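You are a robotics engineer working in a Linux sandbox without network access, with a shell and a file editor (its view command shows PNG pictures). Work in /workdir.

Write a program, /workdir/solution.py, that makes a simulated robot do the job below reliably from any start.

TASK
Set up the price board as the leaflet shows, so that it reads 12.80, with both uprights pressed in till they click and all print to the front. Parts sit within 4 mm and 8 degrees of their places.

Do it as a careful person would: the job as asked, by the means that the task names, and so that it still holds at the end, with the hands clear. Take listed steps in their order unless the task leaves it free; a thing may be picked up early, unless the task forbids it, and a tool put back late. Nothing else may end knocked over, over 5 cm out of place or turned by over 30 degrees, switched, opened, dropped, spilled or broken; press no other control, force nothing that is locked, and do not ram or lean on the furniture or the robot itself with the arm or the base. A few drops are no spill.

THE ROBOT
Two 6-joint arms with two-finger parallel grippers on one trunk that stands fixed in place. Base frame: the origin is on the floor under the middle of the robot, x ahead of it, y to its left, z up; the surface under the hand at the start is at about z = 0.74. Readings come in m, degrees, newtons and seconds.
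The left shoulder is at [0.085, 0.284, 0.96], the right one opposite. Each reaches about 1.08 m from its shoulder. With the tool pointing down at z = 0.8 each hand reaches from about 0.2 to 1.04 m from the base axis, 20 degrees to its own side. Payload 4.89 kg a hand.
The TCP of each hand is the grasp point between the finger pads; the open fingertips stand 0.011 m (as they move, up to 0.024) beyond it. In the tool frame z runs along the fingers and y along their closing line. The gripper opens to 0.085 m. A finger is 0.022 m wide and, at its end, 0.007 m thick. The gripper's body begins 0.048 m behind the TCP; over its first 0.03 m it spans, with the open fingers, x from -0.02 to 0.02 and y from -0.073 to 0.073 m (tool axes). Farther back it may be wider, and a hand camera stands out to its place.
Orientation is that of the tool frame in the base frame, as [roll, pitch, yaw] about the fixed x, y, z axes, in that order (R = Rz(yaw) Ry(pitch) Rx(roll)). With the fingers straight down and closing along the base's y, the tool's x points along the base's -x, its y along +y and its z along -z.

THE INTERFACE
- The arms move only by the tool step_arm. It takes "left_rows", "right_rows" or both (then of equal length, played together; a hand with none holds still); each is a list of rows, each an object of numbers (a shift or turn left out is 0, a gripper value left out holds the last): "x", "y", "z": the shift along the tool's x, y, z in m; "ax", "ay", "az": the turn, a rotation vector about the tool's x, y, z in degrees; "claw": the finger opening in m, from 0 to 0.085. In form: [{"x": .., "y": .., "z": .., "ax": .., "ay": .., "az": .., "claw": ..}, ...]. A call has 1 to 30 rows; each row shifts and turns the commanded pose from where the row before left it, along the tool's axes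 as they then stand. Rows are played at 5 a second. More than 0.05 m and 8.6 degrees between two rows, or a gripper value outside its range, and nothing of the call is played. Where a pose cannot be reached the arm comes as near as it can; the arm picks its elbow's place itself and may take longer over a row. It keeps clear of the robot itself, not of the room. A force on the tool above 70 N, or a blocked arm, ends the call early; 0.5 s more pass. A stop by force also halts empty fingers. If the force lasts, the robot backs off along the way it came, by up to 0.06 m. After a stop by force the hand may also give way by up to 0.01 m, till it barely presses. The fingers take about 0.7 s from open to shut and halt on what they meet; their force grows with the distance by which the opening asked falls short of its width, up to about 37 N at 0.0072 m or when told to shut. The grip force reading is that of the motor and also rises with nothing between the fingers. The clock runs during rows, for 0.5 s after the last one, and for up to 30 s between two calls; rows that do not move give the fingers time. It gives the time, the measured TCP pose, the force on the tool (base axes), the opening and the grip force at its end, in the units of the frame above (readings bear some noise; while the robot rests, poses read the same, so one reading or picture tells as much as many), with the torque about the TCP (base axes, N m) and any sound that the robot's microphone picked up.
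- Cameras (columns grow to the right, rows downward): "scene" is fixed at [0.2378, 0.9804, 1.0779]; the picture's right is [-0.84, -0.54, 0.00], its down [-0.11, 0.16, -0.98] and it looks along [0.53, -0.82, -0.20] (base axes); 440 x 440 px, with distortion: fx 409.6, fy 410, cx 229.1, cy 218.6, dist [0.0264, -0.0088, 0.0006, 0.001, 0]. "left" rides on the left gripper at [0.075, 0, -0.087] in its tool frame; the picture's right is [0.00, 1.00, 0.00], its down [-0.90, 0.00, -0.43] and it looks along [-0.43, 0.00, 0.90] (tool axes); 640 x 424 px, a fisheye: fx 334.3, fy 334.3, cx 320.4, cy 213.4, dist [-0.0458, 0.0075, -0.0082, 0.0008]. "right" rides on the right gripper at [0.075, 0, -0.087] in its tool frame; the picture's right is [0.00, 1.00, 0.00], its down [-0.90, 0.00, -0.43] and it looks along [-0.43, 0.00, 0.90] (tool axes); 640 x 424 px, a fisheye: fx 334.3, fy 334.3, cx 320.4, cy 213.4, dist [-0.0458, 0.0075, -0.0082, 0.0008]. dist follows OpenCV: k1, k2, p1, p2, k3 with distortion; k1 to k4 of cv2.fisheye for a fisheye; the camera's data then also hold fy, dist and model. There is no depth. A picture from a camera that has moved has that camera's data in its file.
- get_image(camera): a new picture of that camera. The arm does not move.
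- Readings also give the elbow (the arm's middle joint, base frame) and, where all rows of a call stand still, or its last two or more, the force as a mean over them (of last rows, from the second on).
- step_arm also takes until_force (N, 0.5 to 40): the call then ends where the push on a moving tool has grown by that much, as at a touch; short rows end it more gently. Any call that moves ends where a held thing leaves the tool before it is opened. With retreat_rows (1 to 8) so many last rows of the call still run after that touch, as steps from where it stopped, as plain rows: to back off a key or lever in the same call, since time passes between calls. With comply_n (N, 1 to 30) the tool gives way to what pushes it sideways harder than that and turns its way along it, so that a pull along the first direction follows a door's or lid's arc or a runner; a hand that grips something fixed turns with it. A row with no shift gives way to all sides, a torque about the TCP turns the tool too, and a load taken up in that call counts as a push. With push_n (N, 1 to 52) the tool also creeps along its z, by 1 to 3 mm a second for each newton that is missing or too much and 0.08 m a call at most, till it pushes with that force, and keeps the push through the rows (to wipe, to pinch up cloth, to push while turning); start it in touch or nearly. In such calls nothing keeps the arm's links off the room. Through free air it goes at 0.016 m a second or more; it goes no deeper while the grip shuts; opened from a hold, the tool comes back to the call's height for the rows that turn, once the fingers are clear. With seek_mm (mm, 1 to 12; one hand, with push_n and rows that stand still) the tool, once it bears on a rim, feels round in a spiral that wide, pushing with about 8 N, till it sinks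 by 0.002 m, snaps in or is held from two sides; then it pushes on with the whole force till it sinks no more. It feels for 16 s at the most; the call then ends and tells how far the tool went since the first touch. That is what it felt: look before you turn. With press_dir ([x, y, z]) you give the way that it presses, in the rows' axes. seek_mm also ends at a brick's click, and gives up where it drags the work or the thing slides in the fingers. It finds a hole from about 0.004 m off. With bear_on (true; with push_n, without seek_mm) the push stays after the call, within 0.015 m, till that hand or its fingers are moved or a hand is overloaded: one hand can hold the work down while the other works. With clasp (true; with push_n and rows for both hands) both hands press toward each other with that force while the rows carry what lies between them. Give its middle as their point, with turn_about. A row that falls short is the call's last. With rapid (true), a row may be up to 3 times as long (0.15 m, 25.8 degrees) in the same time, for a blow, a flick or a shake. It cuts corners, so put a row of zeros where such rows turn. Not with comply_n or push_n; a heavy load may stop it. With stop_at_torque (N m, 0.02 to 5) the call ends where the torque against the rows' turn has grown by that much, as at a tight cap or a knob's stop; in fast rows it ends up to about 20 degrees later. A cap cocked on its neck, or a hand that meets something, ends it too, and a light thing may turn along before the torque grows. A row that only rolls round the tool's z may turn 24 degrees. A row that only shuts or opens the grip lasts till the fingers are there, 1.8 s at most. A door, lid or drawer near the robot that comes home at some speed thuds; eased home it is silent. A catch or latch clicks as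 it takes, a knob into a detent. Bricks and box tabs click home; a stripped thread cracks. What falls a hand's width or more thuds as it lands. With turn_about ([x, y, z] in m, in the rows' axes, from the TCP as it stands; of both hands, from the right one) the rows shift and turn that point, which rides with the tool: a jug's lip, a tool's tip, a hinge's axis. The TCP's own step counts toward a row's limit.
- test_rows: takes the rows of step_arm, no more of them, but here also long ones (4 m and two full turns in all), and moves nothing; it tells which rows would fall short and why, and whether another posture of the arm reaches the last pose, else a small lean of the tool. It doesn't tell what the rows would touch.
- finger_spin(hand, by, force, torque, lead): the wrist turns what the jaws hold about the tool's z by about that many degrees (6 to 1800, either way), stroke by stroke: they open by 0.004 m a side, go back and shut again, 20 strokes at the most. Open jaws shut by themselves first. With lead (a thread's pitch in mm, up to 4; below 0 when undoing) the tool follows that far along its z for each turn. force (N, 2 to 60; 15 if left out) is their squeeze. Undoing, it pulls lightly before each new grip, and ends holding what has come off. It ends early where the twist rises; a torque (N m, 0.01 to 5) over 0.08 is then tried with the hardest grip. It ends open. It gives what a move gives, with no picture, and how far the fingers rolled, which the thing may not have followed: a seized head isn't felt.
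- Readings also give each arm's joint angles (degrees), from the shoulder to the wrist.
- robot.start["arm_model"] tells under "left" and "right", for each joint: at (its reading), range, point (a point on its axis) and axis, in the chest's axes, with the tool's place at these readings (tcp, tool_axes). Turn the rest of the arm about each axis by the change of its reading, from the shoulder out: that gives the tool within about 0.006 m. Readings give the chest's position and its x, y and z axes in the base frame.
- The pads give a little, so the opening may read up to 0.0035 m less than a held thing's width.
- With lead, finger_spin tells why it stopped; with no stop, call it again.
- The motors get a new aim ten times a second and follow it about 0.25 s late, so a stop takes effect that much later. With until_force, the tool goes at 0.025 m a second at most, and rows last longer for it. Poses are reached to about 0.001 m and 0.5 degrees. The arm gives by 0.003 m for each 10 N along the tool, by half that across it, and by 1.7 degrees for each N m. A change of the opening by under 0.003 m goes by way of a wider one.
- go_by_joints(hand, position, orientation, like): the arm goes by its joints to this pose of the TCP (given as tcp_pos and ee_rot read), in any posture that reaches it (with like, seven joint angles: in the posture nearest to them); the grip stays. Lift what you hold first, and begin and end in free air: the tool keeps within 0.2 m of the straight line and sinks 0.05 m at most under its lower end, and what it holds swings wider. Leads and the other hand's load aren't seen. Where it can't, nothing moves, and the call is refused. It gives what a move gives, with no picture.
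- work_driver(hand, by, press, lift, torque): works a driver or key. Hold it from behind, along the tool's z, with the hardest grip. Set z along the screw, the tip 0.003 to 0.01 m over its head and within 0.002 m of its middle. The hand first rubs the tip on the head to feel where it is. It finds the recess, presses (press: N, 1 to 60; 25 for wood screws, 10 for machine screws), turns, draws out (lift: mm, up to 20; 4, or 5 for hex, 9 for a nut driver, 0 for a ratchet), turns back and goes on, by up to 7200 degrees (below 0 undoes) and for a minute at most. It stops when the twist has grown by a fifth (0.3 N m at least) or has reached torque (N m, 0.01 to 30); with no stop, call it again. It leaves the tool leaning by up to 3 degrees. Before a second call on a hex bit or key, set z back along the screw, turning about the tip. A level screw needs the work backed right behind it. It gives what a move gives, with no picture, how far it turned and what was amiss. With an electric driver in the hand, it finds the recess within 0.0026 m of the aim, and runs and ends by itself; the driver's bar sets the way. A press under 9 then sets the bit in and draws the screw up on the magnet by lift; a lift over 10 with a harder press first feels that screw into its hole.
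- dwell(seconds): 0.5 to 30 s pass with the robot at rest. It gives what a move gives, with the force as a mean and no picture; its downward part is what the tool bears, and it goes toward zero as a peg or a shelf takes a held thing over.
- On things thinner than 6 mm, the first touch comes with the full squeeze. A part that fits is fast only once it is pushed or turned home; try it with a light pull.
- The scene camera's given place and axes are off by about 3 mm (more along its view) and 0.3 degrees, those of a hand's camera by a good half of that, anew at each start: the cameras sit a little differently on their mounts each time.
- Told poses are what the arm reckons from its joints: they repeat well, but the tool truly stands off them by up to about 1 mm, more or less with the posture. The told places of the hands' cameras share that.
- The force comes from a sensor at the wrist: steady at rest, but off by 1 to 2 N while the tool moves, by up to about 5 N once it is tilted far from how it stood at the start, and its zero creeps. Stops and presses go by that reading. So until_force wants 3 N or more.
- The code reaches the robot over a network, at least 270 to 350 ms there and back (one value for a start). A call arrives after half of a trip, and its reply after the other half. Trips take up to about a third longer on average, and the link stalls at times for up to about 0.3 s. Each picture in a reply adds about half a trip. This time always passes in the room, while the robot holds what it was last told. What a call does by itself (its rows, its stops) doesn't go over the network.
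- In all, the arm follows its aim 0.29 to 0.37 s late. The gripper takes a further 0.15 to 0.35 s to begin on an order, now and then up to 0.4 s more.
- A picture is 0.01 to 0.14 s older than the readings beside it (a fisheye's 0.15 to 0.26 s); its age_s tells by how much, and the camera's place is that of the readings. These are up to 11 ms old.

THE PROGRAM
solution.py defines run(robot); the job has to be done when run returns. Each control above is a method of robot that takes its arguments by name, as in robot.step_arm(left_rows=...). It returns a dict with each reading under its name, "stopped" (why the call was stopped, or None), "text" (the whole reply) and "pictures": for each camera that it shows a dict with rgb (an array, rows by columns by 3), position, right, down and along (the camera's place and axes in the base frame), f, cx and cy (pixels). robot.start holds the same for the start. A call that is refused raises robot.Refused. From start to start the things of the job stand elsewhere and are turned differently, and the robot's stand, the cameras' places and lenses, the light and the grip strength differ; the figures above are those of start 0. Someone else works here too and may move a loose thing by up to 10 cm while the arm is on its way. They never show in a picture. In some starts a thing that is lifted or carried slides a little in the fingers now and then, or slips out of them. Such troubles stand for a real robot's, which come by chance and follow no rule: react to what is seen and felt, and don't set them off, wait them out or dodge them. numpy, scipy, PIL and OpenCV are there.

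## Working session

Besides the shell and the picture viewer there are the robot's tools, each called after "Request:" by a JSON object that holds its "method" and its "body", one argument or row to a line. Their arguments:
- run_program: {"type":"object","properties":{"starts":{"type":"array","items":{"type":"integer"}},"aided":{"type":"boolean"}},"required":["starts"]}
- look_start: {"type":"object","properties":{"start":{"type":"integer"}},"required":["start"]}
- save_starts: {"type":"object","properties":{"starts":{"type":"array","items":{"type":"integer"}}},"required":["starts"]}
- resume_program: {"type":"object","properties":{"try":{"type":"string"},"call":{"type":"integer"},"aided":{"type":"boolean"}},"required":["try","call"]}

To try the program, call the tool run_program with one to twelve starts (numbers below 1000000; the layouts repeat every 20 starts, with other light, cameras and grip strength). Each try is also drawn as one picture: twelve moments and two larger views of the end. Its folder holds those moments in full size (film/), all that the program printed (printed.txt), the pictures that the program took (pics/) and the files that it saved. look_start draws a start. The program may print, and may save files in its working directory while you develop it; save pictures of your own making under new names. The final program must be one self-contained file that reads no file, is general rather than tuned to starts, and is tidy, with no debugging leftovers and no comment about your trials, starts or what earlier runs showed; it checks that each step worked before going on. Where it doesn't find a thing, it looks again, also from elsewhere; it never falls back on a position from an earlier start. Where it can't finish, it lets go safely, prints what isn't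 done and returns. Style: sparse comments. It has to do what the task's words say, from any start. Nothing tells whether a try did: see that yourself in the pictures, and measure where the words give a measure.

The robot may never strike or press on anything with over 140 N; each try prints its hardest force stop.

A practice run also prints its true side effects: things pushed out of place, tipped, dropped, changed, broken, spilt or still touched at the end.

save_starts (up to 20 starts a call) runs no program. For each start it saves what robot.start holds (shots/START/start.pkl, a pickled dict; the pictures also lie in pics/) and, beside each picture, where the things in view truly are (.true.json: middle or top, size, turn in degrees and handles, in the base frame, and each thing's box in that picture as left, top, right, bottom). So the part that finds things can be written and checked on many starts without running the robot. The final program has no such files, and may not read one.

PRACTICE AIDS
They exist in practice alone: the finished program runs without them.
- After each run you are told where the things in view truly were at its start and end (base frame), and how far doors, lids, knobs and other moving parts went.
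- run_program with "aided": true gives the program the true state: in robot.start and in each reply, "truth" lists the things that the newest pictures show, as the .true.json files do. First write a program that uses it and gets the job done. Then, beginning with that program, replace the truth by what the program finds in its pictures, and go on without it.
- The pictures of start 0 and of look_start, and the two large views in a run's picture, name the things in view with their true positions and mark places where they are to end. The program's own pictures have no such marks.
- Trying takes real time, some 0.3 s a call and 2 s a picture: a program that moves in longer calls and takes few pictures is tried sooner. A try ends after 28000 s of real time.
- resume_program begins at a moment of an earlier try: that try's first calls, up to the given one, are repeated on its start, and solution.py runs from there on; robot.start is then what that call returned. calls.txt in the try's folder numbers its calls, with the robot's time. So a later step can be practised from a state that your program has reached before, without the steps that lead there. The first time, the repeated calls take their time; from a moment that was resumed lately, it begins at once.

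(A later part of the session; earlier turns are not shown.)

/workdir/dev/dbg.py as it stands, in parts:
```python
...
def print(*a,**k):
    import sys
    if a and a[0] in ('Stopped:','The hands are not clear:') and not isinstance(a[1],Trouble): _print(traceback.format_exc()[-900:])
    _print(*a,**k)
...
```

Request:
{"method": "run_program", "body": {
  "starts": [260,261,262,263,264,265,266,267,268,269]
}}

```text
start 260: the program ran to its end; ended at 786 s after 393 calls; force stops 0; side effects: none; picture: runs/040_start260/film.png
truly, at the start (base frame, m): price board base middle [0.795, -0.011, 0.764], turned 158.0 degrees; figure one tile middle [0.584, 0.272, 0.783], turned -90.0 degrees; figure two tile middle [0.674, 0.338, 0.783], turned -90.0 degrees; figure eight tile middle [0.583, 0.404, 0.783], turned -90.0 degrees; figure zero tile middle [0.673, 0.404, 0.783], turned -90.0 degrees; unit tile middle [0.764, 0.272, 0.783], turned -90.0 degrees; name panel middle [0.73, -0.275, 0.785], turned -90.0 degrees; offer panel middle [0.655, -0.275, 0.768], turned -90.0 degrees; top rail middle [0.592, -0.275, 0.759], turned -90.0 degrees; star flash middle [0.763, 0.338, 0.795], turned -90.0 degrees; grooved upright middle [0.807, -0.225, 0.85], turned -90.0 degrees; grooved upright middle [0.807, -0.325, 0.85], turned -90.0 degrees; frame rack middle [0.7, -0.275, 0.757], turned -90.0 degrees; figure four tile middle [0.674, 0.272, 0.783], turned -90.0 degrees; figure seven tile middle [0.584, 0.338, 0.783], turned -90.0 degrees; figure rack middle [0.694, 0.338, 0.752], turned -90.0 degrees
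truly, at the end (base frame, m): price board base middle [0.674, 0.042, 0.764], turned -91.0 degrees; figure one tile middle [0.635, 0.14, 0.789], turned -91.0 degrees; figure two tile middle [0.635, 0.094, 0.789], turned -91.0 degrees; figure eight tile middle [0.634, 0.038, 0.789], turned -91.0 degrees; figure zero tile middle [0.633, -0.008, 0.789], turned -92.0 degrees; unit tile middle [0.633, -0.056, 0.789], turned -91.0 degrees; name panel middle [0.709, 0.041, 0.861], turned -90.0 degrees; offer panel middle [0.709, 0.042, 0.918], turned -91.0 degrees; top rail middle [0.708, 0.041, 0.951], turned -91.0 degrees; star flash middle [0.71, 0.041, 0.99], turned -91.0 degrees; grooved upright middle [0.708, -0.071, 0.856], turned -91.0 degrees; grooved upright middle [0.71, 0.153, 0.856], turned -90.0 degrees; figure seven tile middle [0.584, 0.338, 0.783], turned -90.0 degrees; figure four tile middle [0.674, 0.272, 0.783], turned -90.0 degrees; figure rack middle [0.694, 0.338, 0.752], turned -90.0 degrees; frame rack middle [0.7, -0.275, 0.757], turned -90.0 degrees
The price board is set up.

start 261: the program ran to its end; ended at 856 s after 415 calls; force stops 0; side effects: none; picture: runs/040_start261/film.png
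truly, at the start (base frame, m): price board base middle [0.765, -0.013, 0.764], turned -28.0 degrees; figure one tile middle [0.636, 0.238, 0.783], turned -98.0 degrees; figure two tile middle [0.734, 0.291, 0.783], turned -98.0 degrees; figure eight tile middle [0.654, 0.369, 0.783], turned -98.0 degrees; figure zero tile middle [0.743, 0.357, 0.783], turned -98.0 degrees; unit tile middle [0.814, 0.214, 0.783], turned -98.0 degrees; name panel middle [0.819, -0.327, 0.785], turned -83.0 degrees; offer panel middle [0.744, -0.336, 0.768], turned -83.0 degrees; top rail middle [0.682, -0.343, 0.759], turned -83.0 degrees; star flash middle [0.823, 0.279, 0.795], turned -98.0 degrees; grooved upright middle [0.889, -0.268, 0.85], turned -83.0 degrees; grooved upright middle [0.901, -0.367, 0.85], turned -83.0 degrees; figure seven tile middle [0.645, 0.303, 0.783], turned -98.0 degrees; figure four tile middle [0.725, 0.226, 0.783], turned -98.0 degrees; figure rack middle [0.754, 0.289, 0.752], turned -98.0 degrees; frame rack middle [0.789, -0.33, 0.757], turned -83.0 degrees
truly, at the end (base frame, m): price board base middle [0.703, -0.011, 0.764], turned -89.0 degrees; figure one tile middle [0.66, 0.085, 0.789], turned -89.0 degrees; figure two tile middle [0.662, 0.04, 0.789], turned -89.0 degrees; figure eight tile middle [0.663, -0.016, 0.789], turned -89.0 degrees; figure zero tile middle [0.664, -0.063, 0.789], turned -89.0 degrees; unit tile middle [0.665, -0.11, 0.789], turned -89.0 degrees; name panel middle [0.737, -0.011, 0.861], turned -88.0 degrees; offer panel middle [0.737, -0.01, 0.918], turned -89.0 degrees; top rail middle [0.738, -0.01, 0.951], turned -89.0 degrees; star flash middle [0.736, -0.01, 0.99], turned -88.0 degrees; grooved upright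 middle [0.74, -0.122, 0.856], turned -89.0 degrees; grooved upright middle [0.735, 0.102, 0.856], turned -89.0 degrees; figure seven tile middle [0.646, 0.303, 0.783], turned -98.0 degrees; figure four tile middle [0.726, 0.226, 0.783], turned -98.0 degrees; figure rack middle [0.755, 0.288, 0.752], turned -98.0 degrees
The price board is set up.

start 262: the program ran to its end; ended at 834 s after 399 calls; force stops 0; side effects: none; picture: runs/040_start262/film.png
truly, at the start (base frame, m): price board base middle [0.855, -0.025, 0.764], turned 173.0 degrees; figure one tile middle [0.687, 0.282, 0.783], turned -87.0 degrees; figure two tile middle [0.773, 0.353, 0.783], turned -87.0 degrees; figure eight tile middle [0.679, 0.414, 0.783], turned -87.0 degrees; figure zero tile middle [0.769, 0.419, 0.783], turned -87.0 degrees; unit tile middle [0.866, 0.292, 0.783], turned -87.0 degrees; name panel middle [0.838, -0.271, 0.785], turned -88.0 degrees; offer panel middle [0.763, -0.273, 0.768], turned -88.0 degrees; top rail middle [0.634, -0.266, 0.751], turned 86.0 degrees; star flash middle [0.862, 0.358, 0.795], turned -87.0 degrees; grooved upright middle [0.914, -0.219, 0.85], turned -88.0 degrees; grooved upright middle [0.916, -0.319, 0.85], turned -88.0 degrees; figure seven tile middle [0.683, 0.348, 0.783], turned -87.0 degrees; figure four tile middle [0.777, 0.287, 0.783], turned -87.0 degrees; figure rack middle [0.793, 0.354, 0.752], turned -87.0 degrees; frame rack middle [0.808, -0.272, 0.757], turned -88.0 degrees
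truly, at the end (base frame, m): price board base middle [0.747, 0.044, 0.764], turned -91.0 degrees; figure one tile middle [0.709, 0.143, 0.789], turned -92.0 degrees; figure two tile middle [0.708, 0.097, 0.789], turned -92.0 degrees; figure eight tile middle [0.707, 0.041, 0.789], turned -92.0 degrees; figure zero tile middle [0.706, -0.005, 0.789], turned -92.0 degrees; unit tile middle [0.705, -0.053, 0.789], turned -91.0 degrees; name panel middle [0.782, 0.043, 0.861], turned -91.0 degrees; offer panel middle [0.781, 0.043, 0.918], turned -91.0 degrees; top rail middle [0.781, 0.043, 0.951], turned 89.0 degrees; star flash middle [0.782, 0.043, 0.99], turned -92.0 degrees; grooved upright middle [0.779, -0.069, 0.856], turned -91.0 degrees; grooved upright middle [0.784, 0.155, 0.856], turned -91.0 degrees; figure seven tile middle [0.683, 0.348, 0.783], turned -87.0 degrees
The price board is set up.

start 263: the program ran to its end; ended at 929 s after 441 calls; force stops 0; side effects: none; picture: runs/040_start263/film.png
truly, at the start (base frame, m): price board base middle [0.837, 0.035, 0.764], turned -140.0 degrees; figure one tile middle [0.688, 0.255, 0.783], turned -85.0 degrees; figure two tile middle [0.772, 0.328, 0.783], turned -85.0 degrees; figure eight tile middle [0.677, 0.386, 0.783], turned -85.0 degrees; figure zero tile middle [0.767, 0.394, 0.783], turned -85.0 degrees; unit tile middle [0.867, 0.27, 0.783], turned -85.0 degrees; name panel middle [0.851, -0.285, 0.785], turned -82.0 degrees; offer panel middle [0.777, -0.295, 0.768], turned -82.0 degrees; top rail middle [0.714, -0.304, 0.759], turned -82.0 degrees; star flash middle [0.861, 0.335, 0.795], turned -85.0 degrees; grooved upright middle [0.92, -0.225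, 0.85], turned -82.0 degrees; grooved upright middle [0.934, -0.324, 0.85], turned -82.0 degrees; figure seven tile middle [0.683, 0.32, 0.783], turned -85.0 degrees; figure four tile middle [0.778, 0.262, 0.783], turned -85.0 degrees; figure rack middle [0.792, 0.33, 0.752], turned -85.0 degrees
truly, at the end (base frame, m): price board base middle [0.752, 0.033, 0.764], turned -91.0 degrees; figure one tile middle [0.715, 0.132, 0.789], turned -92.0 degrees; figure two tile middle [0.713, 0.086, 0.789], turned -92.0 degrees; figure eight tile middle [0.712, 0.03, 0.789], turned -92.0 degrees; figure zero tile middle [0.711, -0.015, 0.789], turned -91.0 degrees; unit tile middle [0.71, -0.064, 0.789], turned -91.0 degrees; name panel middle [0.787, 0.033, 0.861], turned -91.0 degrees; offer panel middle [0.786, 0.033, 0.918], turned -91.0 degrees; top rail middle [0.786, 0.033, 0.951], turned -91.0 degrees; star flash middle [0.786, 0.033, 0.99], turned -92.0 degrees; grooved upright middle [0.784, -0.079, 0.856], turned -92.0 degrees; grooved upright middle [0.79, 0.145, 0.856], turned -92.0 degrees; figure seven tile middle [0.682, 0.32, 0.783], turned -85.0 degrees
The price board is set up.

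start 264: the program ran to its end; ended at 870 s after 417 calls; force stops 0; side effects: none; picture: runs/040_start264/film.png
truly, at the start (base frame, m): price board base middle [0.935, 0.018, 0.764], turned 169.0 degrees; figure one tile middle [0.561, 0.273, 0.783], turned -90.0 degrees; figure two tile middle [0.651, 0.339, 0.783], turned -90.0 degrees; figure eight tile middle [0.561, 0.405, 0.783], turned -90.0 degrees; figure zero tile middle [0.651, 0.405, 0.783], turned -90.0 degrees; unit tile middle [0.741, 0.273, 0.783], turned -90.0 degrees; name panel middle [0.748, -0.261, 0.785], turned -101.0 degrees; offer panel middle [0.674, -0.247, 0.768], turned -101.0 degrees; top rail middle [0.612, -0.235, 0.759], turned -101.0 degrees; star flash middle [0.74, 0.339, 0.795], turned -90.0 degrees; grooved upright middle [0.833, -0.226, 0.85], turned -101.0 degrees; grooved upright middle [0.814, -0.324, 0.85], turned -101.0 degrees; figure seven tile middle [0.561, 0.339, 0.783], turned -90.0 degrees; figure four tile middle [0.651, 0.273, 0.783], turned -90.0 degrees; figure rack middle [0.671, 0.339, 0.752], turned -90.0 degrees; frame rack middle [0.718, -0.255, 0.757], turned -101.0 degrees
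truly, at the end (base frame, m): price board base middle [0.664, 0.065, 0.764], turned -92.0 degrees; figure one tile middle [0.626, 0.164, 0.789], turned -92.0 degrees; figure two tile middle [0.625, 0.118, 0.789], turned -92.0 degrees; figure eight tile middle [0.623, 0.062, 0.789], turned -92.0 degrees; figure zero tile middle [0.622, 0.016, 0.789], turned -92.0 degrees; unit tile middle [0.621, -0.032, 0.789], turned -92.0 degrees; name panel middle [0.699, 0.063, 0.861], turned -91.0 degrees; offer panel middle [0.698, 0.063, 0.918], turned -92.0 degrees; top rail middle [0.699, 0.065, 0.951], turned -91.0 degrees; star flash middle [0.697, 0.065, 0.99], turned -91.0 degrees; grooved upright middle [0.696, -0.048, 0.856], turned -91.0 degrees; grooved upright middle [0.701, 0.176, 0.856], turned -91.0 degrees; figure seven tile middle [0.561, 0.339, 0.783], turned -90.0 degrees; figure four tile middle [0.651, 0.273, 0.783], turned -90.0 degrees; figure rack middle [0.671, 0.339, 0.752], turned -90.0 degrees; frame rack middle [0.718, -0.255, 0.757], turned -101.0 degrees
The price board is set up.

start 265: the program ran to its end; ended at 802 s after 409 calls; force stops 0; side effects: none; picture: runs/040_start265/film.png
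truly, at the start (base frame, m): price board base middle [0.611, 0.126, 0.764], turned -177.0 degrees; figure one tile middle [0.526, 0.276, 0.783], turned -94.0 degrees; figure two tile middle [0.621, 0.335, 0.783], turned -94.0 degrees; figure eight tile middle [0.536, 0.407, 0.783], turned -94.0 degrees; figure zero tile middle [0.626, 0.401, 0.783], turned -94.0 degrees; unit tile middle [0.706, 0.262, 0.783], turned -94.0 degrees; name panel middle [0.682, -0.277, 0.785], turned -92.0 degrees; offer panel middle [0.607, -0.274, 0.768], turned -92.0 degrees; top rail middle [0.544, -0.271, 0.759], turned -92.0 degrees; star flash middle [0.71, 0.328, 0.795], turned -94.0 degrees; grooved upright middle [0.761, -0.23, 0.85], turned -92.0 degrees; grooved upright middle [0.757, -0.33, 0.85], turned -92.0 degrees; figure seven tile middle [0.531, 0.342, 0.783], turned -94.0 degrees; figure four tile middle [0.616, 0.269, 0.783], turned -94.0 degrees; figure rack middle [0.641, 0.333, 0.752], turned -94.0 degrees; frame rack middle [0.652, -0.275, 0.757], turned -92.0 degrees
truly, at the end (base frame, m): price board base middle [0.654, 0.046, 0.764], turned -91.0 degrees; figure one tile middle [0.616, 0.144, 0.789], turned -92.0 degrees; figure two tile middle [0.615, 0.098, 0.789], turned -91.0 degrees; figure eight tile middle [0.614, 0.043, 0.789], turned -92.0 degrees; figure zero tile middle [0.613, -0.004, 0.789], turned -91.0 degrees; unit tile middle [0.613, -0.051, 0.789], turned -92.0 degrees; name panel middle [0.69, 0.045, 0.861], turned -91.0 degrees; offer panel middle [0.69, 0.046, 0.918], turned -91.0 degrees; top rail middle [0.69, 0.046, 0.951], turned -91.0 degrees; star flash middle [0.688, 0.046, 0.99], turned -91.0 degrees; grooved upright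 middle [0.687, -0.067, 0.856], turned -91.0 degrees; grooved upright middle [0.691, 0.157, 0.856], turned -91.0 degrees; figure seven tile middle [0.531, 0.342, 0.783], turned -94.0 degrees; figure four tile middle [0.615, 0.269, 0.783], turned -94.0 degrees; figure rack middle [0.64, 0.333, 0.752], turned -94.0 degrees; frame rack middle [0.652, -0.275, 0.757], turned -92.0 degrees
The price board is set up.

start 266: the program ran to its end; ended at 972 s after 452 calls; force stops 0; side effects: none; picture: runs/040_start266/film.png
truly, at the start (base frame, m): price board base middle [0.99, -0.069, 0.764], turned -10.0 degrees; figure one tile middle [0.687, 0.206, 0.783], turned -80.0 degrees; figure two tile middle [0.765, 0.286, 0.783], turned -80.0 degrees; figure eight tile middle [0.665, 0.336, 0.783], turned -80.0 degrees; figure zero tile middle [0.753, 0.351, 0.783], turned -80.0 degrees; unit tile middle [0.864, 0.236, 0.783], turned -80.0 degrees; name panel middle [0.83, -0.325, 0.785], turned -90.0 degrees; offer panel middle [0.755, -0.325, 0.768], turned -90.0 degrees; top rail middle [0.658, 0.015, 0.751], turned -69.0 degrees; star flash middle [0.853, 0.301, 0.795], turned -80.0 degrees; grooved upright middle [0.907, -0.275, 0.85], turned -90.0 degrees; grooved upright middle [0.907, -0.375, 0.85], turned -90.0 degrees; figure seven tile middle [0.676, 0.271, 0.783], turned -80.0 degrees; figure four tile middle [0.776, 0.221, 0.783], turned -80.0 degrees; figure rack middle [0.784, 0.29, 0.752], turned -80.0 degrees; frame rack middle [0.8, -0.325, 0.757], turned -90.0 degrees
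truly, at the end (base frame, m): price board base middle [0.754, -0.017, 0.764], turned -88.0 degrees; figure one tile middle [0.711, 0.079, 0.789], turned -88.0 degrees; figure two tile middle [0.712, 0.033, 0.789], turned -88.0 degrees; figure eight tile middle [0.714, -0.022, 0.789], turned -88.0 degrees; figure zero tile middle [0.715, -0.068, 0.789], turned -88.0 degrees; unit tile middle [0.717, -0.116, 0.789], turned -89.0 degrees; name panel middle [0.789, -0.015, 0.861], turned -88.0 degrees; offer panel middle [0.788, -0.015, 0.918], turned -88.0 degrees; top rail middle [0.789, -0.015, 0.951], turned -88.0 degrees; star flash middle [0.791, -0.015, 0.99], turned -88.0 degrees; grooved upright middle [0.793, -0.127, 0.856], turned -89.0 degrees; grooved upright middle [0.785, 0.096, 0.856], turned -88.0 degrees; figure seven tile middle [0.675, 0.271, 0.783], turned -80.0 degrees
The price board is set up.

start 267: the program ran to its end; ended at 916 s after 434 calls; force stops 0; side effects: none; picture: runs/040_start267/film.png
truly, at the start (base frame, m): price board base middle [0.698, 0.023, 0.764], turned 8.0 degrees; figure one tile middle [0.65, 0.219, 0.783], turned -89.0 degrees; figure two tile middle [0.739, 0.286, 0.783], turned -89.0 degrees; figure eight tile middle [0.648, 0.351, 0.783], turned -89.0 degrees; figure zero tile middle [0.738, 0.352, 0.783], turned -89.0 degrees; unit tile middle [0.83, 0.221, 0.783], turned -89.0 degrees; name panel middle [0.816, -0.327, 0.785], turned -88.0 degrees; offer panel middle [0.741, -0.33, 0.768], turned -88.0 degrees; top rail middle [0.702, -0.133, 0.751], turned 10.0 degrees; star flash middle [0.828, 0.287, 0.795], turned -89.0 degrees; grooved upright middle [0.891, -0.274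, 0.85], turned -88.0 degrees; grooved upright middle [0.895, -0.374, 0.85], turned -88.0 degrees; figure seven tile middle [0.649, 0.285, 0.783], turned -89.0 degrees; figure four tile middle [0.74, 0.22, 0.783], turned -89.0 degrees; figure rack middle [0.759, 0.286, 0.752], turned -89.0 degrees; frame rack middle [0.786, -0.328, 0.757], turned -88.0 degrees
truly, at the end (base frame, m): price board base middle [0.704, -0.011, 0.764], turned -90.0 degrees; figure one tile middle [0.663, 0.086, 0.789], turned -90.0 degrees; figure two tile middle [0.664, 0.041, 0.789], turned -90.0 degrees; figure eight tile middle [0.664, -0.016, 0.789], turned -90.0 degrees; figure zero tile middle [0.664, -0.061, 0.789], turned -90.0 degrees; unit tile middle [0.665, -0.11, 0.789], turned -90.0 degrees; name panel middle [0.739, -0.01, 0.861], turned -89.0 degrees; offer panel middle [0.738, -0.011, 0.918], turned -90.0 degrees; top rail middle [0.739, -0.011, 0.951], turned 90.0 degrees; star flash middle [0.741, -0.01, 0.99], turned -90.0 degrees; grooved upright middle [0.74, -0.123, 0.856], turned -90.0 degrees; grooved upright middle [0.738, 0.101, 0.856], turned -90.0 degrees; figure seven tile middle [0.649, 0.285, 0.783], turned -89.0 degrees; figure four tile middle [0.74, 0.22, 0.783], turned -89.0 degrees
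The price board is set up.

start 268: the program ran to its end; ended at 788 s after 390 calls; force stops 0; side effects: none; picture: runs/040_start268/film.png
truly, at the start (base frame, m): price board base middle [0.802, 0.097, 0.764], turned -82.0 degrees; figure one tile middle [0.684, 0.337, 0.783], turned -98.0 degrees; figure two tile middle [0.782, 0.39, 0.783], turned -98.0 degrees; figure eight tile middle [0.702, 0.467, 0.783], turned -98.0 degrees; figure zero tile middle [0.791, 0.455, 0.783], turned -98.0 degrees; unit tile middle [0.862, 0.313, 0.783], turned -98.0 degrees; name panel middle [0.83, -0.225, 0.785], turned -90.0 degrees; offer panel middle [0.755, -0.225, 0.768], turned -90.0 degrees; top rail middle [0.692, -0.225, 0.759], turned -90.0 degrees; star flash middle [0.871, 0.378, 0.795], turned -98.0 degrees; grooved upright middle [0.907, -0.175, 0.85], turned -90.0 degrees; grooved upright middle [0.907, -0.275, 0.85], turned -90.0 degrees; figure seven tile middle [0.693, 0.402, 0.783], turned -98.0 degrees; figure four tile middle [0.773, 0.325, 0.783], turned -98.0 degrees; figure rack middle [0.802, 0.387, 0.752], turned -98.0 degrees; frame rack middle [0.8, -0.225, 0.757], turned -90.0 degrees
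truly, at the end (base frame, m): price board base middle [0.747, 0.097, 0.764], turned -89.0 degrees; figure one tile middle [0.705, 0.194, 0.789], turned -88.0 degrees; figure two tile middle [0.706, 0.147, 0.789], turned -88.0 degrees; figure eight tile middle [0.708, 0.092, 0.789], turned -88.0 degrees; figure zero tile middle [0.709, 0.046, 0.789], turned -88.0 degrees; unit tile middle [0.71, -0.003, 0.789], turned -88.0 degrees; name panel middle [0.783, 0.097, 0.861], turned -89.0 degrees; offer panel middle [0.782, 0.097, 0.918], turned -89.0 degrees; top rail middle [0.782, 0.098, 0.951], turned -89.0 degrees; star flash middle [0.781, 0.098, 0.99], turned -88.0 degrees; grooved upright middle [0.785, -0.014, 0.856], turned -89.0 degrees; grooved upright middle [0.779, 0.21, 0.856], turned -89.0 degrees; figure seven tile middle [0.692, 0.402, 0.783], turned -98.0 degrees
The price board is set up.

start 269: the program ran to its end; ended at 798 s after 396 calls; force stops 0; side effects: none; picture: runs/040_start269/film.png
truly, at the start (base frame, m): price board base middle [0.739, 0.023, 0.764], turned 150.0 degrees; figure one tile middle [0.605, 0.261, 0.783], turned -89.0 degrees; figure two tile middle [0.694, 0.329, 0.783], turned -89.0 degrees; figure eight tile middle [0.603, 0.393, 0.783], turned -89.0 degrees; figure zero tile middle [0.693, 0.395, 0.783], turned -89.0 degrees; unit tile middle [0.785, 0.265, 0.783], turned -89.0 degrees; name panel middle [0.764, -0.269, 0.785], turned -89.0 degrees; offer panel middle [0.689, -0.27, 0.768], turned -89.0 degrees; top rail middle [0.626, -0.271, 0.759], turned -89.0 degrees; star flash middle [0.784, 0.331, 0.795], turned -89.0 degrees; grooved upright middle [0.84, -0.218, 0.85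], turned -89.0 degrees; grooved upright middle [0.841, -0.318, 0.85], turned -89.0 degrees; figure seven tile middle [0.604, 0.327, 0.783], turned -89.0 degrees; figure rack middle [0.714, 0.33, 0.752], turned -89.0 degrees; figure four tile middle [0.695, 0.263, 0.783], turned -89.0 degrees; frame rack middle [0.734, -0.269, 0.757], turned -89.0 degrees
truly, at the end (base frame, m): price board base middle [0.675, 0.039, 0.764], turned -91.0 degrees; figure one tile middle [0.636, 0.137, 0.789], turned -91.0 degrees; figure two tile middle [0.636, 0.091, 0.789], turned -92.0 degrees; figure eight tile middle [0.635, 0.035, 0.789], turned -91.0 degrees; figure zero tile middle [0.634, -0.011, 0.789], turned -91.0 degrees; unit tile middle [0.634, -0.059, 0.789], turned -91.0 degrees; name panel middle [0.709, 0.038, 0.861], turned -91.0 degrees; offer panel middle [0.71, 0.038, 0.918], turned -91.0 degrees; top rail middle [0.71, 0.039, 0.951], turned -91.0 degrees; star flash middle [0.711, 0.039, 0.99], turned -92.0 degrees; grooved upright middle [0.709, -0.074, 0.856], turned -91.0 degrees; grooved upright middle [0.711, 0.15, 0.856], turned -91.0 degrees; figure seven tile middle [0.604, 0.327, 0.783], turned -89.0 degrees; figure four tile middle [0.695, 0.263, 0.783], turned -89.0 degrees; figure rack middle [0.714, 0.33, 0.752], turned -89.0 degrees; frame rack middle [0.734, -0.269, 0.757], turned -89.0 degrees
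The price board is set up.
```

```bash
cd /workdir && ls runs/040_start260 runs/040_start260/film && python3 -c "
from PIL import Image
print(Image.open('runs/040_start260/film.png').size)"; grep -c . runs/040_start26*/calls.txt; tail -3 runs/040_start263/calls.txt
```

```text
runs/040_start260:
calls.txt
film
film.png
pics
printed.txt
solution.py

runs/040_start260/film:
00_0s.png
01_27s.png
02_75s.png
03_102s.png
04_133s.png
05_189s.png
06_239s.png
07_339s.png
08_421s.png
09_527s.png
10_726s.png
11_786s.png
(1280, 1000)
runs/040_start260/calls.txt:393
runs/040_start261/calls.txt:415
runs/040_start262/calls.txt:399
runs/040_start263/calls.txt:441
runs/040_start264/calls.txt:417
runs/040_start265/calls.txt:409
runs/040_start266/calls.txt:452
runs/040_start267/calls.txt:434
runs/040_start268/calls.txt:390
runs/040_start269/calls.txt:396
439 920.7 s get_image
440 925.5 s step_arm
441 928.5 s step_arm
```

View /workdir/runs/040_start263/film.png

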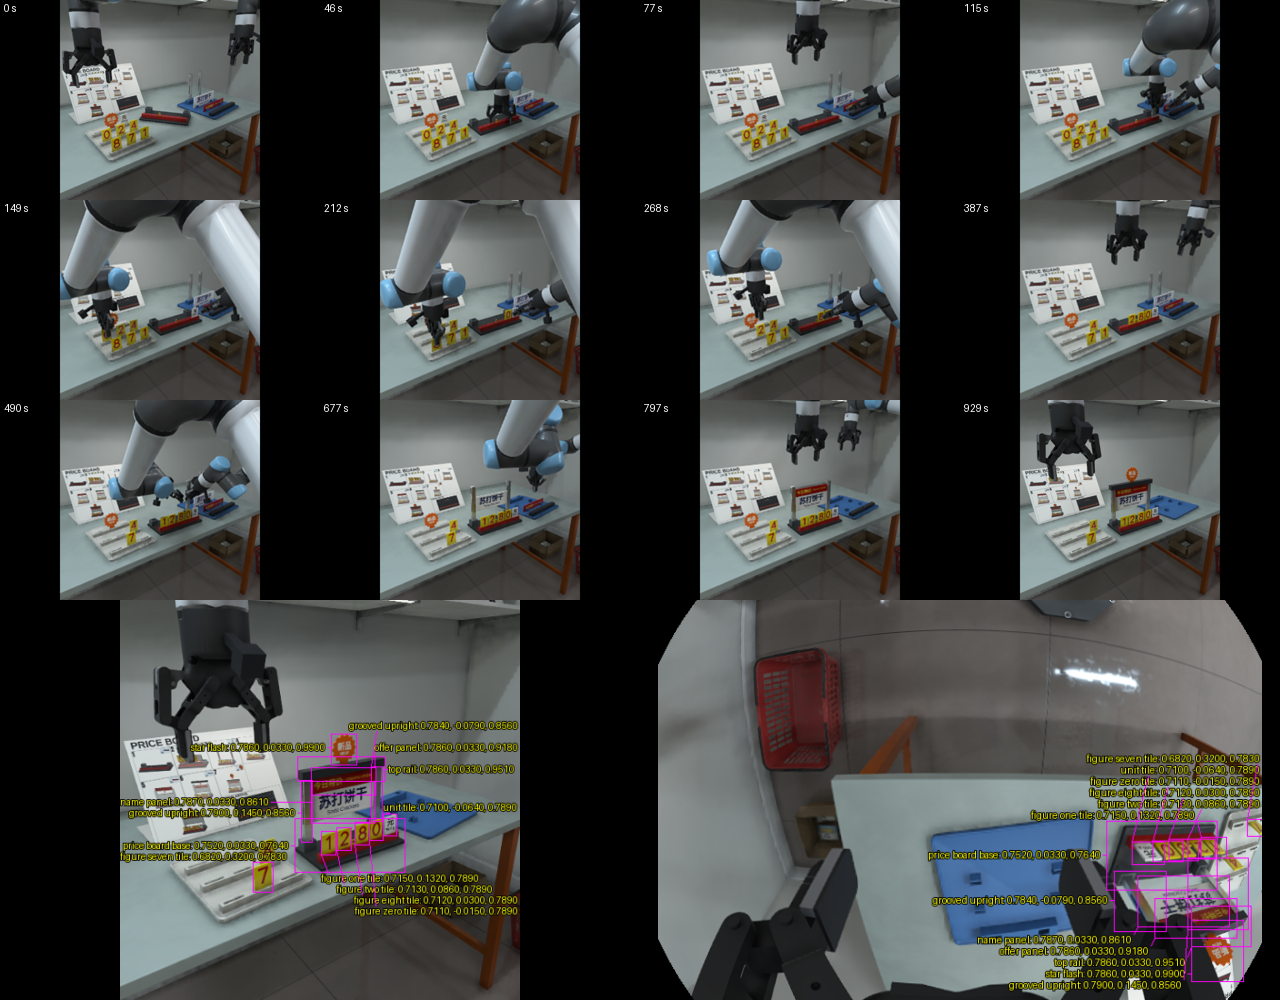

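Request:
{"method": "run_program", "body": {
  "starts": [270,271,272,273,274,275,276,277,278,279]
}}

```text
start 270: the program ran to its end; ended at 835 s after 407 calls; force stops 0; side effects: none; picture: runs/041_start270/film.png
truly, at the start (base frame, m): price board base middle [0.797, 0.086, 0.764], turned 4.0 degrees; figure one tile middle [0.635, 0.304, 0.783], turned -82.0 degrees; figure two tile middle [0.714, 0.382, 0.783], turned -82.0 degrees; figure eight tile middle [0.616, 0.435, 0.783], turned -82.0 degrees; figure zero tile middle [0.705, 0.448, 0.783], turned -82.0 degrees; unit tile middle [0.813, 0.33, 0.783], turned -82.0 degrees; name panel middle [0.82, -0.228, 0.785], turned -84.0 degrees; offer panel middle [0.745, -0.236, 0.768], turned -84.0 degrees; top rail middle [0.683, -0.242, 0.759], turned -84.0 degrees; star flash middle [0.803, 0.395, 0.795], turned -82.0 degrees; grooved upright middle [0.891, -0.17, 0.85], turned -84.0 degrees; grooved upright middle [0.902, -0.269, 0.85], turned -84.0 degrees; figure seven tile middle [0.625, 0.369, 0.783], turned -82.0 degrees; figure four tile middle [0.724, 0.317, 0.783], turned -82.0 degrees; figure rack middle [0.734, 0.385, 0.752], turned -82.0 degrees; frame rack middle [0.79, -0.231, 0.757], turned -84.0 degrees
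truly, at the end (base frame, m): price board base middle [0.704, 0.081, 0.764], turned -88.0 degrees; figure one tile middle [0.661, 0.177, 0.789], turned -89.0 degrees; figure two tile middle [0.662, 0.131, 0.789], turned -88.0 degrees; figure eight tile middle [0.664, 0.075, 0.789], turned -88.0 degrees; figure zero tile middle [0.666, 0.029, 0.789], turned -89.0 degrees; unit tile middle [0.668, -0.019, 0.789], turned -89.0 degrees; name panel middle [0.739, 0.082, 0.861], turned -88.0 degrees; offer panel middle [0.739, 0.082, 0.918], turned -88.0 degrees; top rail middle [0.74, 0.083, 0.951], turned -88.0 degrees; star flash middle [0.74, 0.083, 0.99], turned -88.0 degrees; grooved upright middle [0.743, -0.03, 0.856], turned -88.0 degrees; grooved upright middle [0.735, 0.194, 0.856], turned -88.0 degrees; figure seven tile middle [0.626, 0.37, 0.783], turned -82.0 degrees; figure four tile middle [0.725, 0.317, 0.783], turned -82.0 degrees; figure rack middle [0.735, 0.385, 0.752], turned -82.0 degrees
The price board is set up.

start 271: the program ran to its end; ended at 982 s after 451 calls; force stops 0; side effects: none; picture: runs/041_start271/film.png
truly, at the start (base frame, m): price board base middle [0.674, -0.015, 0.764], turned -40.0 degrees; figure one tile middle [0.572, 0.225, 0.783], turned -92.0 degrees; figure two tile middle [0.664, 0.287, 0.783], turned -92.0 degrees; figure eight tile middle [0.577, 0.357, 0.783], turned -92.0 degrees; figure zero tile middle [0.667, 0.353, 0.783], turned -92.0 degrees; unit tile middle [0.752, 0.218, 0.783], turned -92.0 degrees; name panel middle [0.765, -0.341, 0.785], turned -82.0 degrees; offer panel middle [0.691, -0.352, 0.768], turned -82.0 degrees; top rail middle [0.528, -0.421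, 0.751], turned -94.0 degrees; star flash middle [0.754, 0.284, 0.795], turned -92.0 degrees; grooved upright middle [0.834, -0.28, 0.85], turned -82.0 degrees; grooved upright middle [0.848, -0.379, 0.85], turned -82.0 degrees; figure seven tile middle [0.574, 0.291, 0.783], turned -92.0 degrees; figure four tile middle [0.662, 0.221, 0.783], turned -92.0 degrees; frame rack middle [0.735, -0.345, 0.757], turned -82.0 degrees; figure rack middle [0.684, 0.286, 0.752], turned -92.0 degrees
truly, at the end (base frame, m): price board base middle [0.674, -0.014, 0.764], turned -88.0 degrees; figure one tile middle [0.631, 0.082, 0.789], turned -89.0 degrees; figure two tile middle [0.633, 0.036, 0.789], turned -89.0 degrees; figure eight tile middle [0.634, -0.02, 0.789], turned -89.0 degrees; figure zero tile middle [0.636, -0.065, 0.789], turned -89.0 degrees; unit tile middle [0.637, -0.113, 0.789], turned -89.0 degrees; name panel middle [0.709, -0.014, 0.861], turned -88.0 degrees; offer panel middle [0.709, -0.013, 0.918], turned -88.0 degrees; top rail middle [0.71, -0.013, 0.951], turned -88.0 degrees; star flash middle [0.709, -0.013, 0.99], turned -87.0 degrees; grooved upright middle [0.713, -0.125, 0.856], turned -89.0 degrees; grooved upright middle [0.706, 0.099, 0.856], turned -89.0 degrees; figure seven tile middle [0.574, 0.291, 0.783], turned -92.0 degrees; figure four tile middle [0.662, 0.221, 0.783], turned -92.0 degrees; figure rack middle [0.684, 0.286, 0.752], turned -92.0 degrees; frame rack middle [0.735, -0.345, 0.757], turned -82.0 degrees
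The price board is set up.

start 272: the program ran to its end; ended at 861 s after 396 calls; force stops 0; side effects: none; picture: runs/041_start272/film.png
truly, at the start (base frame, m): price board base middle [0.659, -0.029, 0.764], turned 151.0 degrees; figure one tile middle [0.53, 0.234, 0.783], turned -93.0 degrees; figure two tile middle [0.624, 0.295, 0.783], turned -93.0 degrees; figure eight tile middle [0.538, 0.366, 0.783], turned -93.0 degrees; figure zero tile middle [0.628, 0.36, 0.783], turned -93.0 degrees; unit tile middle [0.71, 0.223, 0.783], turned -93.0 degrees; name panel middle [0.705, -0.335, 0.785], turned -86.0 degrees; offer panel middle [0.63, -0.34, 0.768], turned -86.0 degrees; top rail middle [0.567, -0.344, 0.759], turned -86.0 degrees; star flash middle [0.713, 0.289, 0.795], turned -93.0 degrees; grooved upright middle [0.778, -0.28, 0.85], turned -86.0 degrees; grooved upright middle [0.785, -0.38, 0.85], turned -86.0 degrees; frame rack middle [0.675, -0.337, 0.757], turned -86.0 degrees; figure four tile middle [0.62, 0.229, 0.783], turned -93.0 degrees; figure seven tile middle [0.534, 0.3, 0.783], turned -93.0 degrees; figure rack middle [0.644, 0.293, 0.752], turned -93.0 degrees
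truly, at the end (base frame, m): price board base middle [0.659, -0.018, 0.764], turned -91.0 degrees; figure one tile middle [0.621, 0.08, 0.789], turned -91.0 degrees; figure two tile middle [0.62, 0.034, 0.789], turned -91.0 degrees; figure eight tile middle [0.619, -0.022, 0.789], turned -91.0 degrees; figure zero tile middle [0.619, -0.068, 0.789], turned -91.0 degrees; unit tile middle [0.618, -0.116, 0.789], turned -91.0 degrees; name panel middle [0.694, -0.018, 0.861], turned -91.0 degrees; offer panel middle [0.694, -0.019, 0.918], turned -91.0 degrees; top rail middle [0.694, -0.019, 0.951], turned -91.0 degrees; star flash middle [0.695, -0.018, 0.99], turned -92.0 degrees; grooved upright middle [0.693, -0.131, 0.856], turned -91.0 degrees; grooved upright middle [0.696, 0.093, 0.856], turned -91.0 degrees; figure seven tile middle [0.534, 0.3, 0.783], turned -93.0 degrees; figure four tile middle [0.62, 0.229, 0.783], turned -93.0 degrees; figure rack middle [0.644, 0.293, 0.752], turned -93.0 degrees; frame rack middle [0.675, -0.337, 0.757], turned -86.0 degrees
The price board is set up.

start 273: the program ran to its end; ended at 855 s after 407 calls; force stops 0; side effects: none; picture: runs/041_start273/film.png
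truly, at the start (base frame, m): price board base middle [0.856, -0.179, 0.764], turned -177.0 degrees; figure one tile middle [0.593, 0.119, 0.783], turned -87.0 degrees; figure two tile middle [0.679, 0.19, 0.783], turned -87.0 degrees; figure eight tile middle [0.585, 0.25, 0.783], turned -87.0 degrees; figure zero tile middle [0.675, 0.256, 0.783], turned -87.0 degrees; unit tile middle [0.773, 0.13, 0.783], turned -87.0 degrees; name panel middle [0.754, -0.429, 0.785], turned -87.0 degrees; offer panel middle [0.679, -0.432, 0.768], turned -87.0 degrees; top rail middle [0.534, -0.454, 0.751], turned 92.0 degrees; star flash middle [0.769, 0.195, 0.795], turned -87.0 degrees; grooved upright middle [0.828, -0.375, 0.85], turned -87.0 degrees; grooved upright middle [0.833, -0.475, 0.85], turned -87.0 degrees; figure seven tile middle [0.589, 0.184, 0.783], turned -87.0 degrees; figure four tile middle [0.683, 0.124, 0.783], turned -87.0 degrees; figure rack middle [0.699, 0.191, 0.752], turned -87.0 degrees; frame rack middle [0.724, -0.43, 0.757], turned -87.0 degrees
truly, at the end (base frame, m): price board base middle [0.672, -0.095, 0.764], turned -92.0 degrees; figure one tile middle [0.636, 0.004, 0.789], turned -92.0 degrees; figure two tile middle [0.634, -0.041, 0.789], turned -92.0 degrees; figure eight tile middle [0.632, -0.098, 0.789], turned -92.0 degrees; figure zero tile middle [0.631, -0.144, 0.789], turned -93.0 degrees; unit tile middle [0.63, -0.192, 0.789], turned -92.0 degrees; name panel middle [0.707, -0.096, 0.861], turned -92.0 degrees; offer panel middle [0.707, -0.096, 0.918], turned -92.0 degrees; top rail middle [0.708, -0.096, 0.951], turned 88.0 degrees; star flash middle [0.707, -0.095, 0.99], turned -92.0 degrees; grooved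 upright middle [0.704, -0.208, 0.856], turned -92.0 degrees; grooved upright middle [0.711, 0.016, 0.856], turned -92.0 degrees; figure seven tile middle [0.589, 0.184, 0.783], turned -86.0 degrees; figure four tile middle [0.683, 0.124, 0.783], turned -87.0 degrees; figure rack middle [0.699, 0.191, 0.752], turned -87.0 degrees; frame rack middle [0.724, -0.43, 0.757], turned -87.0 degrees
The price board is set up.

start 274: the program ran to its end; ended at 899 s after 418 calls; force stops 0; side effects: none; picture: runs/041_start274/film.png
truly, at the start (base frame, m): price board base middle [0.866, 0.043, 0.764], turned -169.0 degrees; figure one tile middle [0.539, 0.318, 0.783], turned -88.0 degrees; figure two tile middle [0.627, 0.387, 0.783], turned -88.0 degrees; figure eight tile middle [0.535, 0.45, 0.783], turned -88.0 degrees; figure zero tile middle [0.625, 0.453, 0.783], turned -88.0 degrees; unit tile middle [0.719, 0.323, 0.783], turned -88.0 degrees; name panel middle [0.681, -0.222, 0.785], turned -90.0 degrees; offer panel middle [0.606, -0.222, 0.768], turned -90.0 degrees; top rail middle [0.543, -0.221, 0.759], turned -90.0 degrees; star flash middle [0.716, 0.389, 0.795], turned -88.0 degrees; grooved upright middle [0.759, -0.173, 0.85], turned -90.0 degrees; grooved upright middle [0.758, -0.273, 0.85], turned -90.0 degrees; figure seven tile middle [0.537, 0.384, 0.783], turned -88.0 degrees; figure four tile middle [0.629, 0.321, 0.783], turned -88.0 degrees; figure rack middle [0.647, 0.387, 0.752], turned -88.0 degrees; frame rack middle [0.651, -0.222, 0.757], turned -90.0 degrees
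truly, at the end (base frame, m): price board base middle [0.666, 0.096, 0.764], turned -91.0 degrees; figure one tile middle [0.628, 0.195, 0.789], turned -92.0 degrees; figure two tile middle [0.627, 0.149, 0.789], turned -92.0 degrees; figure eight tile middle [0.626, 0.093, 0.789], turned -92.0 degrees; figure zero tile middle [0.624, 0.047, 0.789], turned -92.0 degrees; unit tile middle [0.624, 0.0, 0.789], turned -91.0 degrees; name panel middle [0.7, 0.095, 0.861], turned -91.0 degrees; offer panel middle [0.7, 0.096, 0.918], turned -91.0 degrees; top rail middle [0.7, 0.095, 0.951], turned -91.0 degrees; star flash middle [0.7, 0.096, 0.99], turned -91.0 degrees; grooved upright middle [0.698, -0.017, 0.856], turned -91.0 degrees; grooved upright middle [0.704, 0.207, 0.856], turned -91.0 degrees; figure seven tile middle [0.536, 0.384, 0.783], turned -89.0 degrees; figure four tile middle [0.628, 0.321, 0.783], turned -88.0 degrees; figure rack middle [0.646, 0.387, 0.752], turned -88.0 degrees; frame rack middle [0.651, -0.222, 0.757], turned -90.0 degrees
The price board is set up.

start 275: the program ran to its end; ended at 1057 s after 474 calls; force stops 0; side effects: none; picture: runs/041_start275/film.png
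truly, at the start (base frame, m): price board base middle [1.002, -0.106, 0.764], turned 164.0 degrees; figure one tile middle [0.68, 0.184, 0.783], turned -89.0 degrees; figure two tile middle [0.769, 0.252, 0.783], turned -89.0 degrees; figure eight tile middle [0.678, 0.316, 0.783], turned -89.0 degrees; figure zero tile middle [0.768, 0.318, 0.783], turned -89.0 degrees; unit tile middle [0.86, 0.188, 0.783], turned -89.0 degrees; name panel middle [0.826, -0.387, 0.785], turned -80.0 degrees; offer panel middle [0.752, -0.401, 0.768], turned -80.0 degrees; top rail middle [0.69, -0.412, 0.759], turned -80.0 degrees; star flash middle [0.858, 0.254, 0.795], turned -89.0 degrees; grooved upright middle [0.893, -0.325, 0.85], turned -80.0 degrees; grooved upright middle [0.911, -0.423, 0.85], turned -80.0 degrees; figure seven tile middle [0.679, 0.25, 0.783], turned -89.0 degrees; figure four tile middle [0.77, 0.186, 0.783], turned -89.0 degrees; figure rack middle [0.789, 0.252, 0.752], turned -89.0 degrees; frame rack middle [0.797, -0.393, 0.757], turned -80.0 degrees
truly, at the end (base frame, m): price board base middle [0.772, -0.066, 0.764], turned -90.0 degrees; figure one tile middle [0.733, 0.033, 0.789], turned -91.0 degrees; figure two tile middle [0.733, -0.014, 0.789], turned -91.0 degrees; figure eight tile middle [0.732, -0.07, 0.789], turned -91.0 degrees; figure zero tile middle [0.732, -0.116, 0.789], turned -91.0 degrees; unit tile middle [0.732, -0.164, 0.789], turned -90.0 degrees; name panel middle [0.808, -0.065, 0.861], turned -90.0 degrees; offer panel middle [0.807, -0.066, 0.918], turned -90.0 degrees; top rail middle [0.807, -0.065, 0.951], turned 90.0 degrees; star flash middle [0.806, -0.065, 0.99], turned -90.0 degrees; grooved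 upright middle [0.807, -0.178, 0.856], turned -90.0 degrees; grooved upright middle [0.808, 0.046, 0.856], turned -90.0 degrees; figure seven tile middle [0.679, 0.25, 0.783], turned -89.0 degrees; figure four tile middle [0.77, 0.186, 0.783], turned -89.0 degrees
The price board is set up.

start 276: the program ran to its end; ended at 812 s after 391 calls; force stops 0; side effects: none; picture: runs/041_start276/film.png
truly, at the start (base frame, m): price board base middle [0.717, 0.022, 0.764], turned 2.0 degrees; figure one tile middle [0.571, 0.284, 0.783], turned -89.0 degrees; figure two tile middle [0.66, 0.351, 0.783], turned -89.0 degrees; figure eight tile middle [0.569, 0.416, 0.783], turned -89.0 degrees; figure zero tile middle [0.659, 0.417, 0.783], turned -89.0 degrees; unit tile middle [0.751, 0.286, 0.783], turned -89.0 degrees; name panel middle [0.735, -0.274, 0.785], turned -91.0 degrees; offer panel middle [0.66, -0.273, 0.768], turned -91.0 degrees; top rail middle [0.96, -0.242, 0.751], turned -69.0 degrees; star flash middle [0.749, 0.352, 0.795], turned -89.0 degrees; grooved upright middle [0.813, -0.225, 0.85], turned -91.0 degrees; grooved upright middle [0.812, -0.325, 0.85], turned -91.0 degrees; figure seven tile middle [0.57, 0.35, 0.783], turned -89.0 degrees; figure four tile middle [0.661, 0.285, 0.783], turned -89.0 degrees; figure rack middle [0.68, 0.351, 0.752], turned -89.0 degrees; frame rack middle [0.705, -0.273, 0.757], turned -91.0 degrees
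truly, at the end (base frame, m): price board base middle [0.677, 0.044, 0.764], turned -89.0 degrees; figure one tile middle [0.635, 0.141, 0.789], turned -89.0 degrees; figure two tile middle [0.636, 0.095, 0.789], turned -89.0 degrees; figure eight tile middle [0.637, 0.039, 0.789], turned -90.0 degrees; figure zero tile middle [0.638, -0.007, 0.789], turned -89.0 degrees; unit tile middle [0.638, -0.055, 0.789], turned -89.0 degrees; name panel middle [0.712, 0.045, 0.861], turned -89.0 degrees; offer panel middle [0.712, 0.044, 0.918], turned -89.0 degrees; top rail middle [0.712, 0.045, 0.951], turned 91.0 degrees; star flash middle [0.71, 0.045, 0.99], turned -88.0 degrees; grooved upright middle [0.713, -0.068, 0.856], turned -89.0 degrees; grooved upright middle [0.71, 0.156, 0.856], turned -90.0 degrees; figure seven tile middle [0.57, 0.35, 0.783], turned -89.0 degrees; figure four tile middle [0.66, 0.285, 0.783], turned -89.0 degrees; figure rack middle [0.68, 0.351, 0.752], turned -89.0 degrees; frame rack middle [0.705, -0.273, 0.757], turned -91.0 degrees
The price board is set up.

start 277: the program ran to its end; ended at 1293 s after 550 calls; force stops 0; side effects: none; picture: runs/041_start277/film.png
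truly, at the start (base frame, m): price board base middle [0.79, 0.042, 0.764], turned 106.0 degrees; figure one tile middle [0.703, 0.28, 0.783], turned -86.0 degrees; figure two tile middle [0.789, 0.352, 0.783], turned -86.0 degrees; figure eight tile middle [0.694, 0.411, 0.783], turned -86.0 degrees; figure zero tile middle [0.784, 0.418, 0.783], turned -86.0 degrees; unit tile middle [0.883, 0.293, 0.783], turned -86.0 degrees; name panel middle [0.83, -0.275, 0.785], turned -90.0 degrees; offer panel middle [0.755, -0.275, 0.768], turned -90.0 degrees; top rail middle [1.059, -0.189, 0.751], turned -97.0 degrees; star flash middle [0.878, 0.358, 0.795], turned -86.0 degrees; grooved upright middle [0.907, -0.225, 0.85], turned -90.0 degrees; grooved upright middle [0.907, -0.325, 0.85], turned -90.0 degrees; figure seven tile middle [0.699, 0.346, 0.783], turned -86.0 degrees; frame rack middle [0.8, -0.275, 0.757], turned -90.0 degrees; figure four tile middle [0.793, 0.286, 0.783], turned -86.0 degrees; figure rack middle [0.808, 0.353, 0.752], turned -86.0 degrees
truly, at the end (base frame, m): price board base middle [0.755, 0.054, 0.764], turned -91.0 degrees; figure one tile middle [0.717, 0.152, 0.789], turned -92.0 degrees; figure two tile middle [0.717, 0.106, 0.789], turned -92.0 degrees; figure eight tile middle [0.715, 0.05, 0.789], turned -92.0 degrees; figure zero tile middle [0.714, 0.004, 0.789], turned -91.0 degrees; unit tile middle [0.714, -0.043, 0.789], turned -92.0 degrees; name panel middle [0.79, 0.053, 0.861], turned -91.0 degrees; offer panel middle [0.79, 0.054, 0.918], turned -91.0 degrees; top rail middle [0.791, 0.054, 0.951], turned -91.0 degrees; star flash middle [0.789, 0.054, 0.99], turned -91.0 degrees; grooved upright middle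 [0.788, -0.059, 0.856], turned -92.0 degrees; grooved upright middle [0.792, 0.165, 0.856], turned -92.0 degrees; figure seven tile middle [0.699, 0.346, 0.783], turned -86.0 degrees
The price board is set up.

start 278: the program ran to its end; ended at 869 s after 411 calls; force stops 0; side effects: none; picture: runs/041_start278/film.png
truly, at the start (base frame, m): price board base middle [0.78, -0.107, 0.764], turned 105.0 degrees; figure one tile middle [0.611, 0.112, 0.783], turned -77.0 degrees; figure two tile middle [0.684, 0.197, 0.783], turned -77.0 degrees; figure eight tile middle [0.581, 0.24, 0.783], turned -77.0 degrees; figure zero tile middle [0.669, 0.261, 0.783], turned -77.0 degrees; unit tile middle [0.786, 0.153, 0.783], turned -77.0 degrees; name panel middle [0.73, -0.425, 0.785], turned -90.0 degrees; offer panel middle [0.655, -0.425, 0.768], turned -90.0 degrees; top rail middle [0.592, -0.425, 0.759], turned -90.0 degrees; star flash middle [0.771, 0.217, 0.795], turned -77.0 degrees; grooved upright middle [0.807, -0.375, 0.85], turned -90.0 degrees; grooved upright middle [0.807, -0.475, 0.85], turned -90.0 degrees; frame rack middle [0.7, -0.425, 0.757], turned -90.0 degrees; figure rack middle [0.703, 0.201, 0.752], turned -77.0 degrees; figure seven tile middle [0.596, 0.176, 0.783], turned -77.0 degrees; figure four tile middle [0.699, 0.133, 0.783], turned -77.0 degrees
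truly, at the end (base frame, m): price board base middle [0.663, -0.115, 0.764], turned -92.0 degrees; figure one tile middle [0.626, -0.016, 0.789], turned -93.0 degrees; figure two tile middle [0.625, -0.062, 0.789], turned -93.0 degrees; figure eight tile middle [0.623, -0.117, 0.789], turned -92.0 degrees; figure zero tile middle [0.621, -0.164, 0.789], turned -92.0 degrees; unit tile middle [0.62, -0.211, 0.789], turned -93.0 degrees; name panel middle [0.698, -0.116, 0.861], turned -92.0 degrees; offer panel middle [0.698, -0.115, 0.918], turned -92.0 degrees; top rail middle [0.699, -0.115, 0.951], turned -92.0 degrees; star flash middle [0.698, -0.114, 0.99], turned -93.0 degrees; grooved upright middle [0.695, -0.228, 0.856], turned -92.0 degrees; grooved upright middle [0.701, -0.004, 0.856], turned -92.0 degrees; figure seven tile middle [0.596, 0.176, 0.783], turned -77.0 degrees; figure four tile middle [0.699, 0.133, 0.783], turned -77.0 degrees; figure rack middle [0.703, 0.202, 0.752], turned -77.0 degrees; frame rack middle [0.7, -0.425, 0.757], turned -90.0 degrees
The price board is set up.

start 279: the program ran to its end; ended at 913 s after 420 calls; force stops 0; side effects: none; picture: runs/041_start279/film.png
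truly, at the start (base frame, m): price board base middle [0.743, 0.063, 0.764], turned 2.0 degrees; figure one tile middle [0.635, 0.209, 0.783], turned -84.0 degrees; figure two tile middle [0.718, 0.283, 0.783], turned -84.0 degrees; figure eight tile middle [0.622, 0.34, 0.783], turned -84.0 degrees; figure zero tile middle [0.712, 0.349, 0.783], turned -84.0 degrees; unit tile middle [0.814, 0.226, 0.783], turned -84.0 degrees; name panel middle [0.794, -0.329, 0.785], turned -89.0 degrees; offer panel middle [0.719, -0.331, 0.768], turned -89.0 degrees; top rail middle [0.577, -0.276, 0.751], turned -93.0 degrees; star flash middle [0.807, 0.292, 0.795], turned -84.0 degrees; grooved upright middle [0.87, -0.277, 0.85], turned -89.0 degrees; grooved upright middle [0.872, -0.377, 0.85], turned -89.0 degrees; figure seven tile middle [0.629, 0.274, 0.783], turned -84.0 degrees; frame rack middle [0.764, -0.33, 0.757], turned -89.0 degrees; figure four tile middle [0.725, 0.217, 0.783], turned -84.0 degrees; figure rack middle [0.738, 0.285, 0.752], turned -84.0 degrees
truly, at the end (base frame, m): price board base middle [0.694, -0.014, 0.764], turned -89.0 degrees; figure one tile middle [0.653, 0.083, 0.789], turned -90.0 degrees; figure two tile middle [0.654, 0.038, 0.789], turned -90.0 degrees; figure eight tile middle [0.655, -0.018, 0.789], turned -90.0 degrees; figure zero tile middle [0.655, -0.065, 0.789], turned -90.0 degrees; unit tile middle [0.656, -0.112, 0.789], turned -90.0 degrees; name panel middle [0.73, -0.014, 0.861], turned -89.0 degrees; offer panel middle [0.729, -0.013, 0.918], turned -90.0 degrees; top rail middle [0.729, -0.014, 0.951], turned -89.0 degrees; star flash middle [0.73, -0.014, 0.99], turned -90.0 degrees; grooved upright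 middle [0.73, -0.126, 0.856], turned -90.0 degrees; grooved upright middle [0.728, 0.098, 0.856], turned -90.0 degrees; figure seven tile middle [0.629, 0.274, 0.783], turned -84.0 degrees; figure four tile middle [0.725, 0.218, 0.783], turned -84.0 degrees; figure rack middle [0.738, 0.285, 0.752], turned -84.0 degrees
The price board is set up.
```

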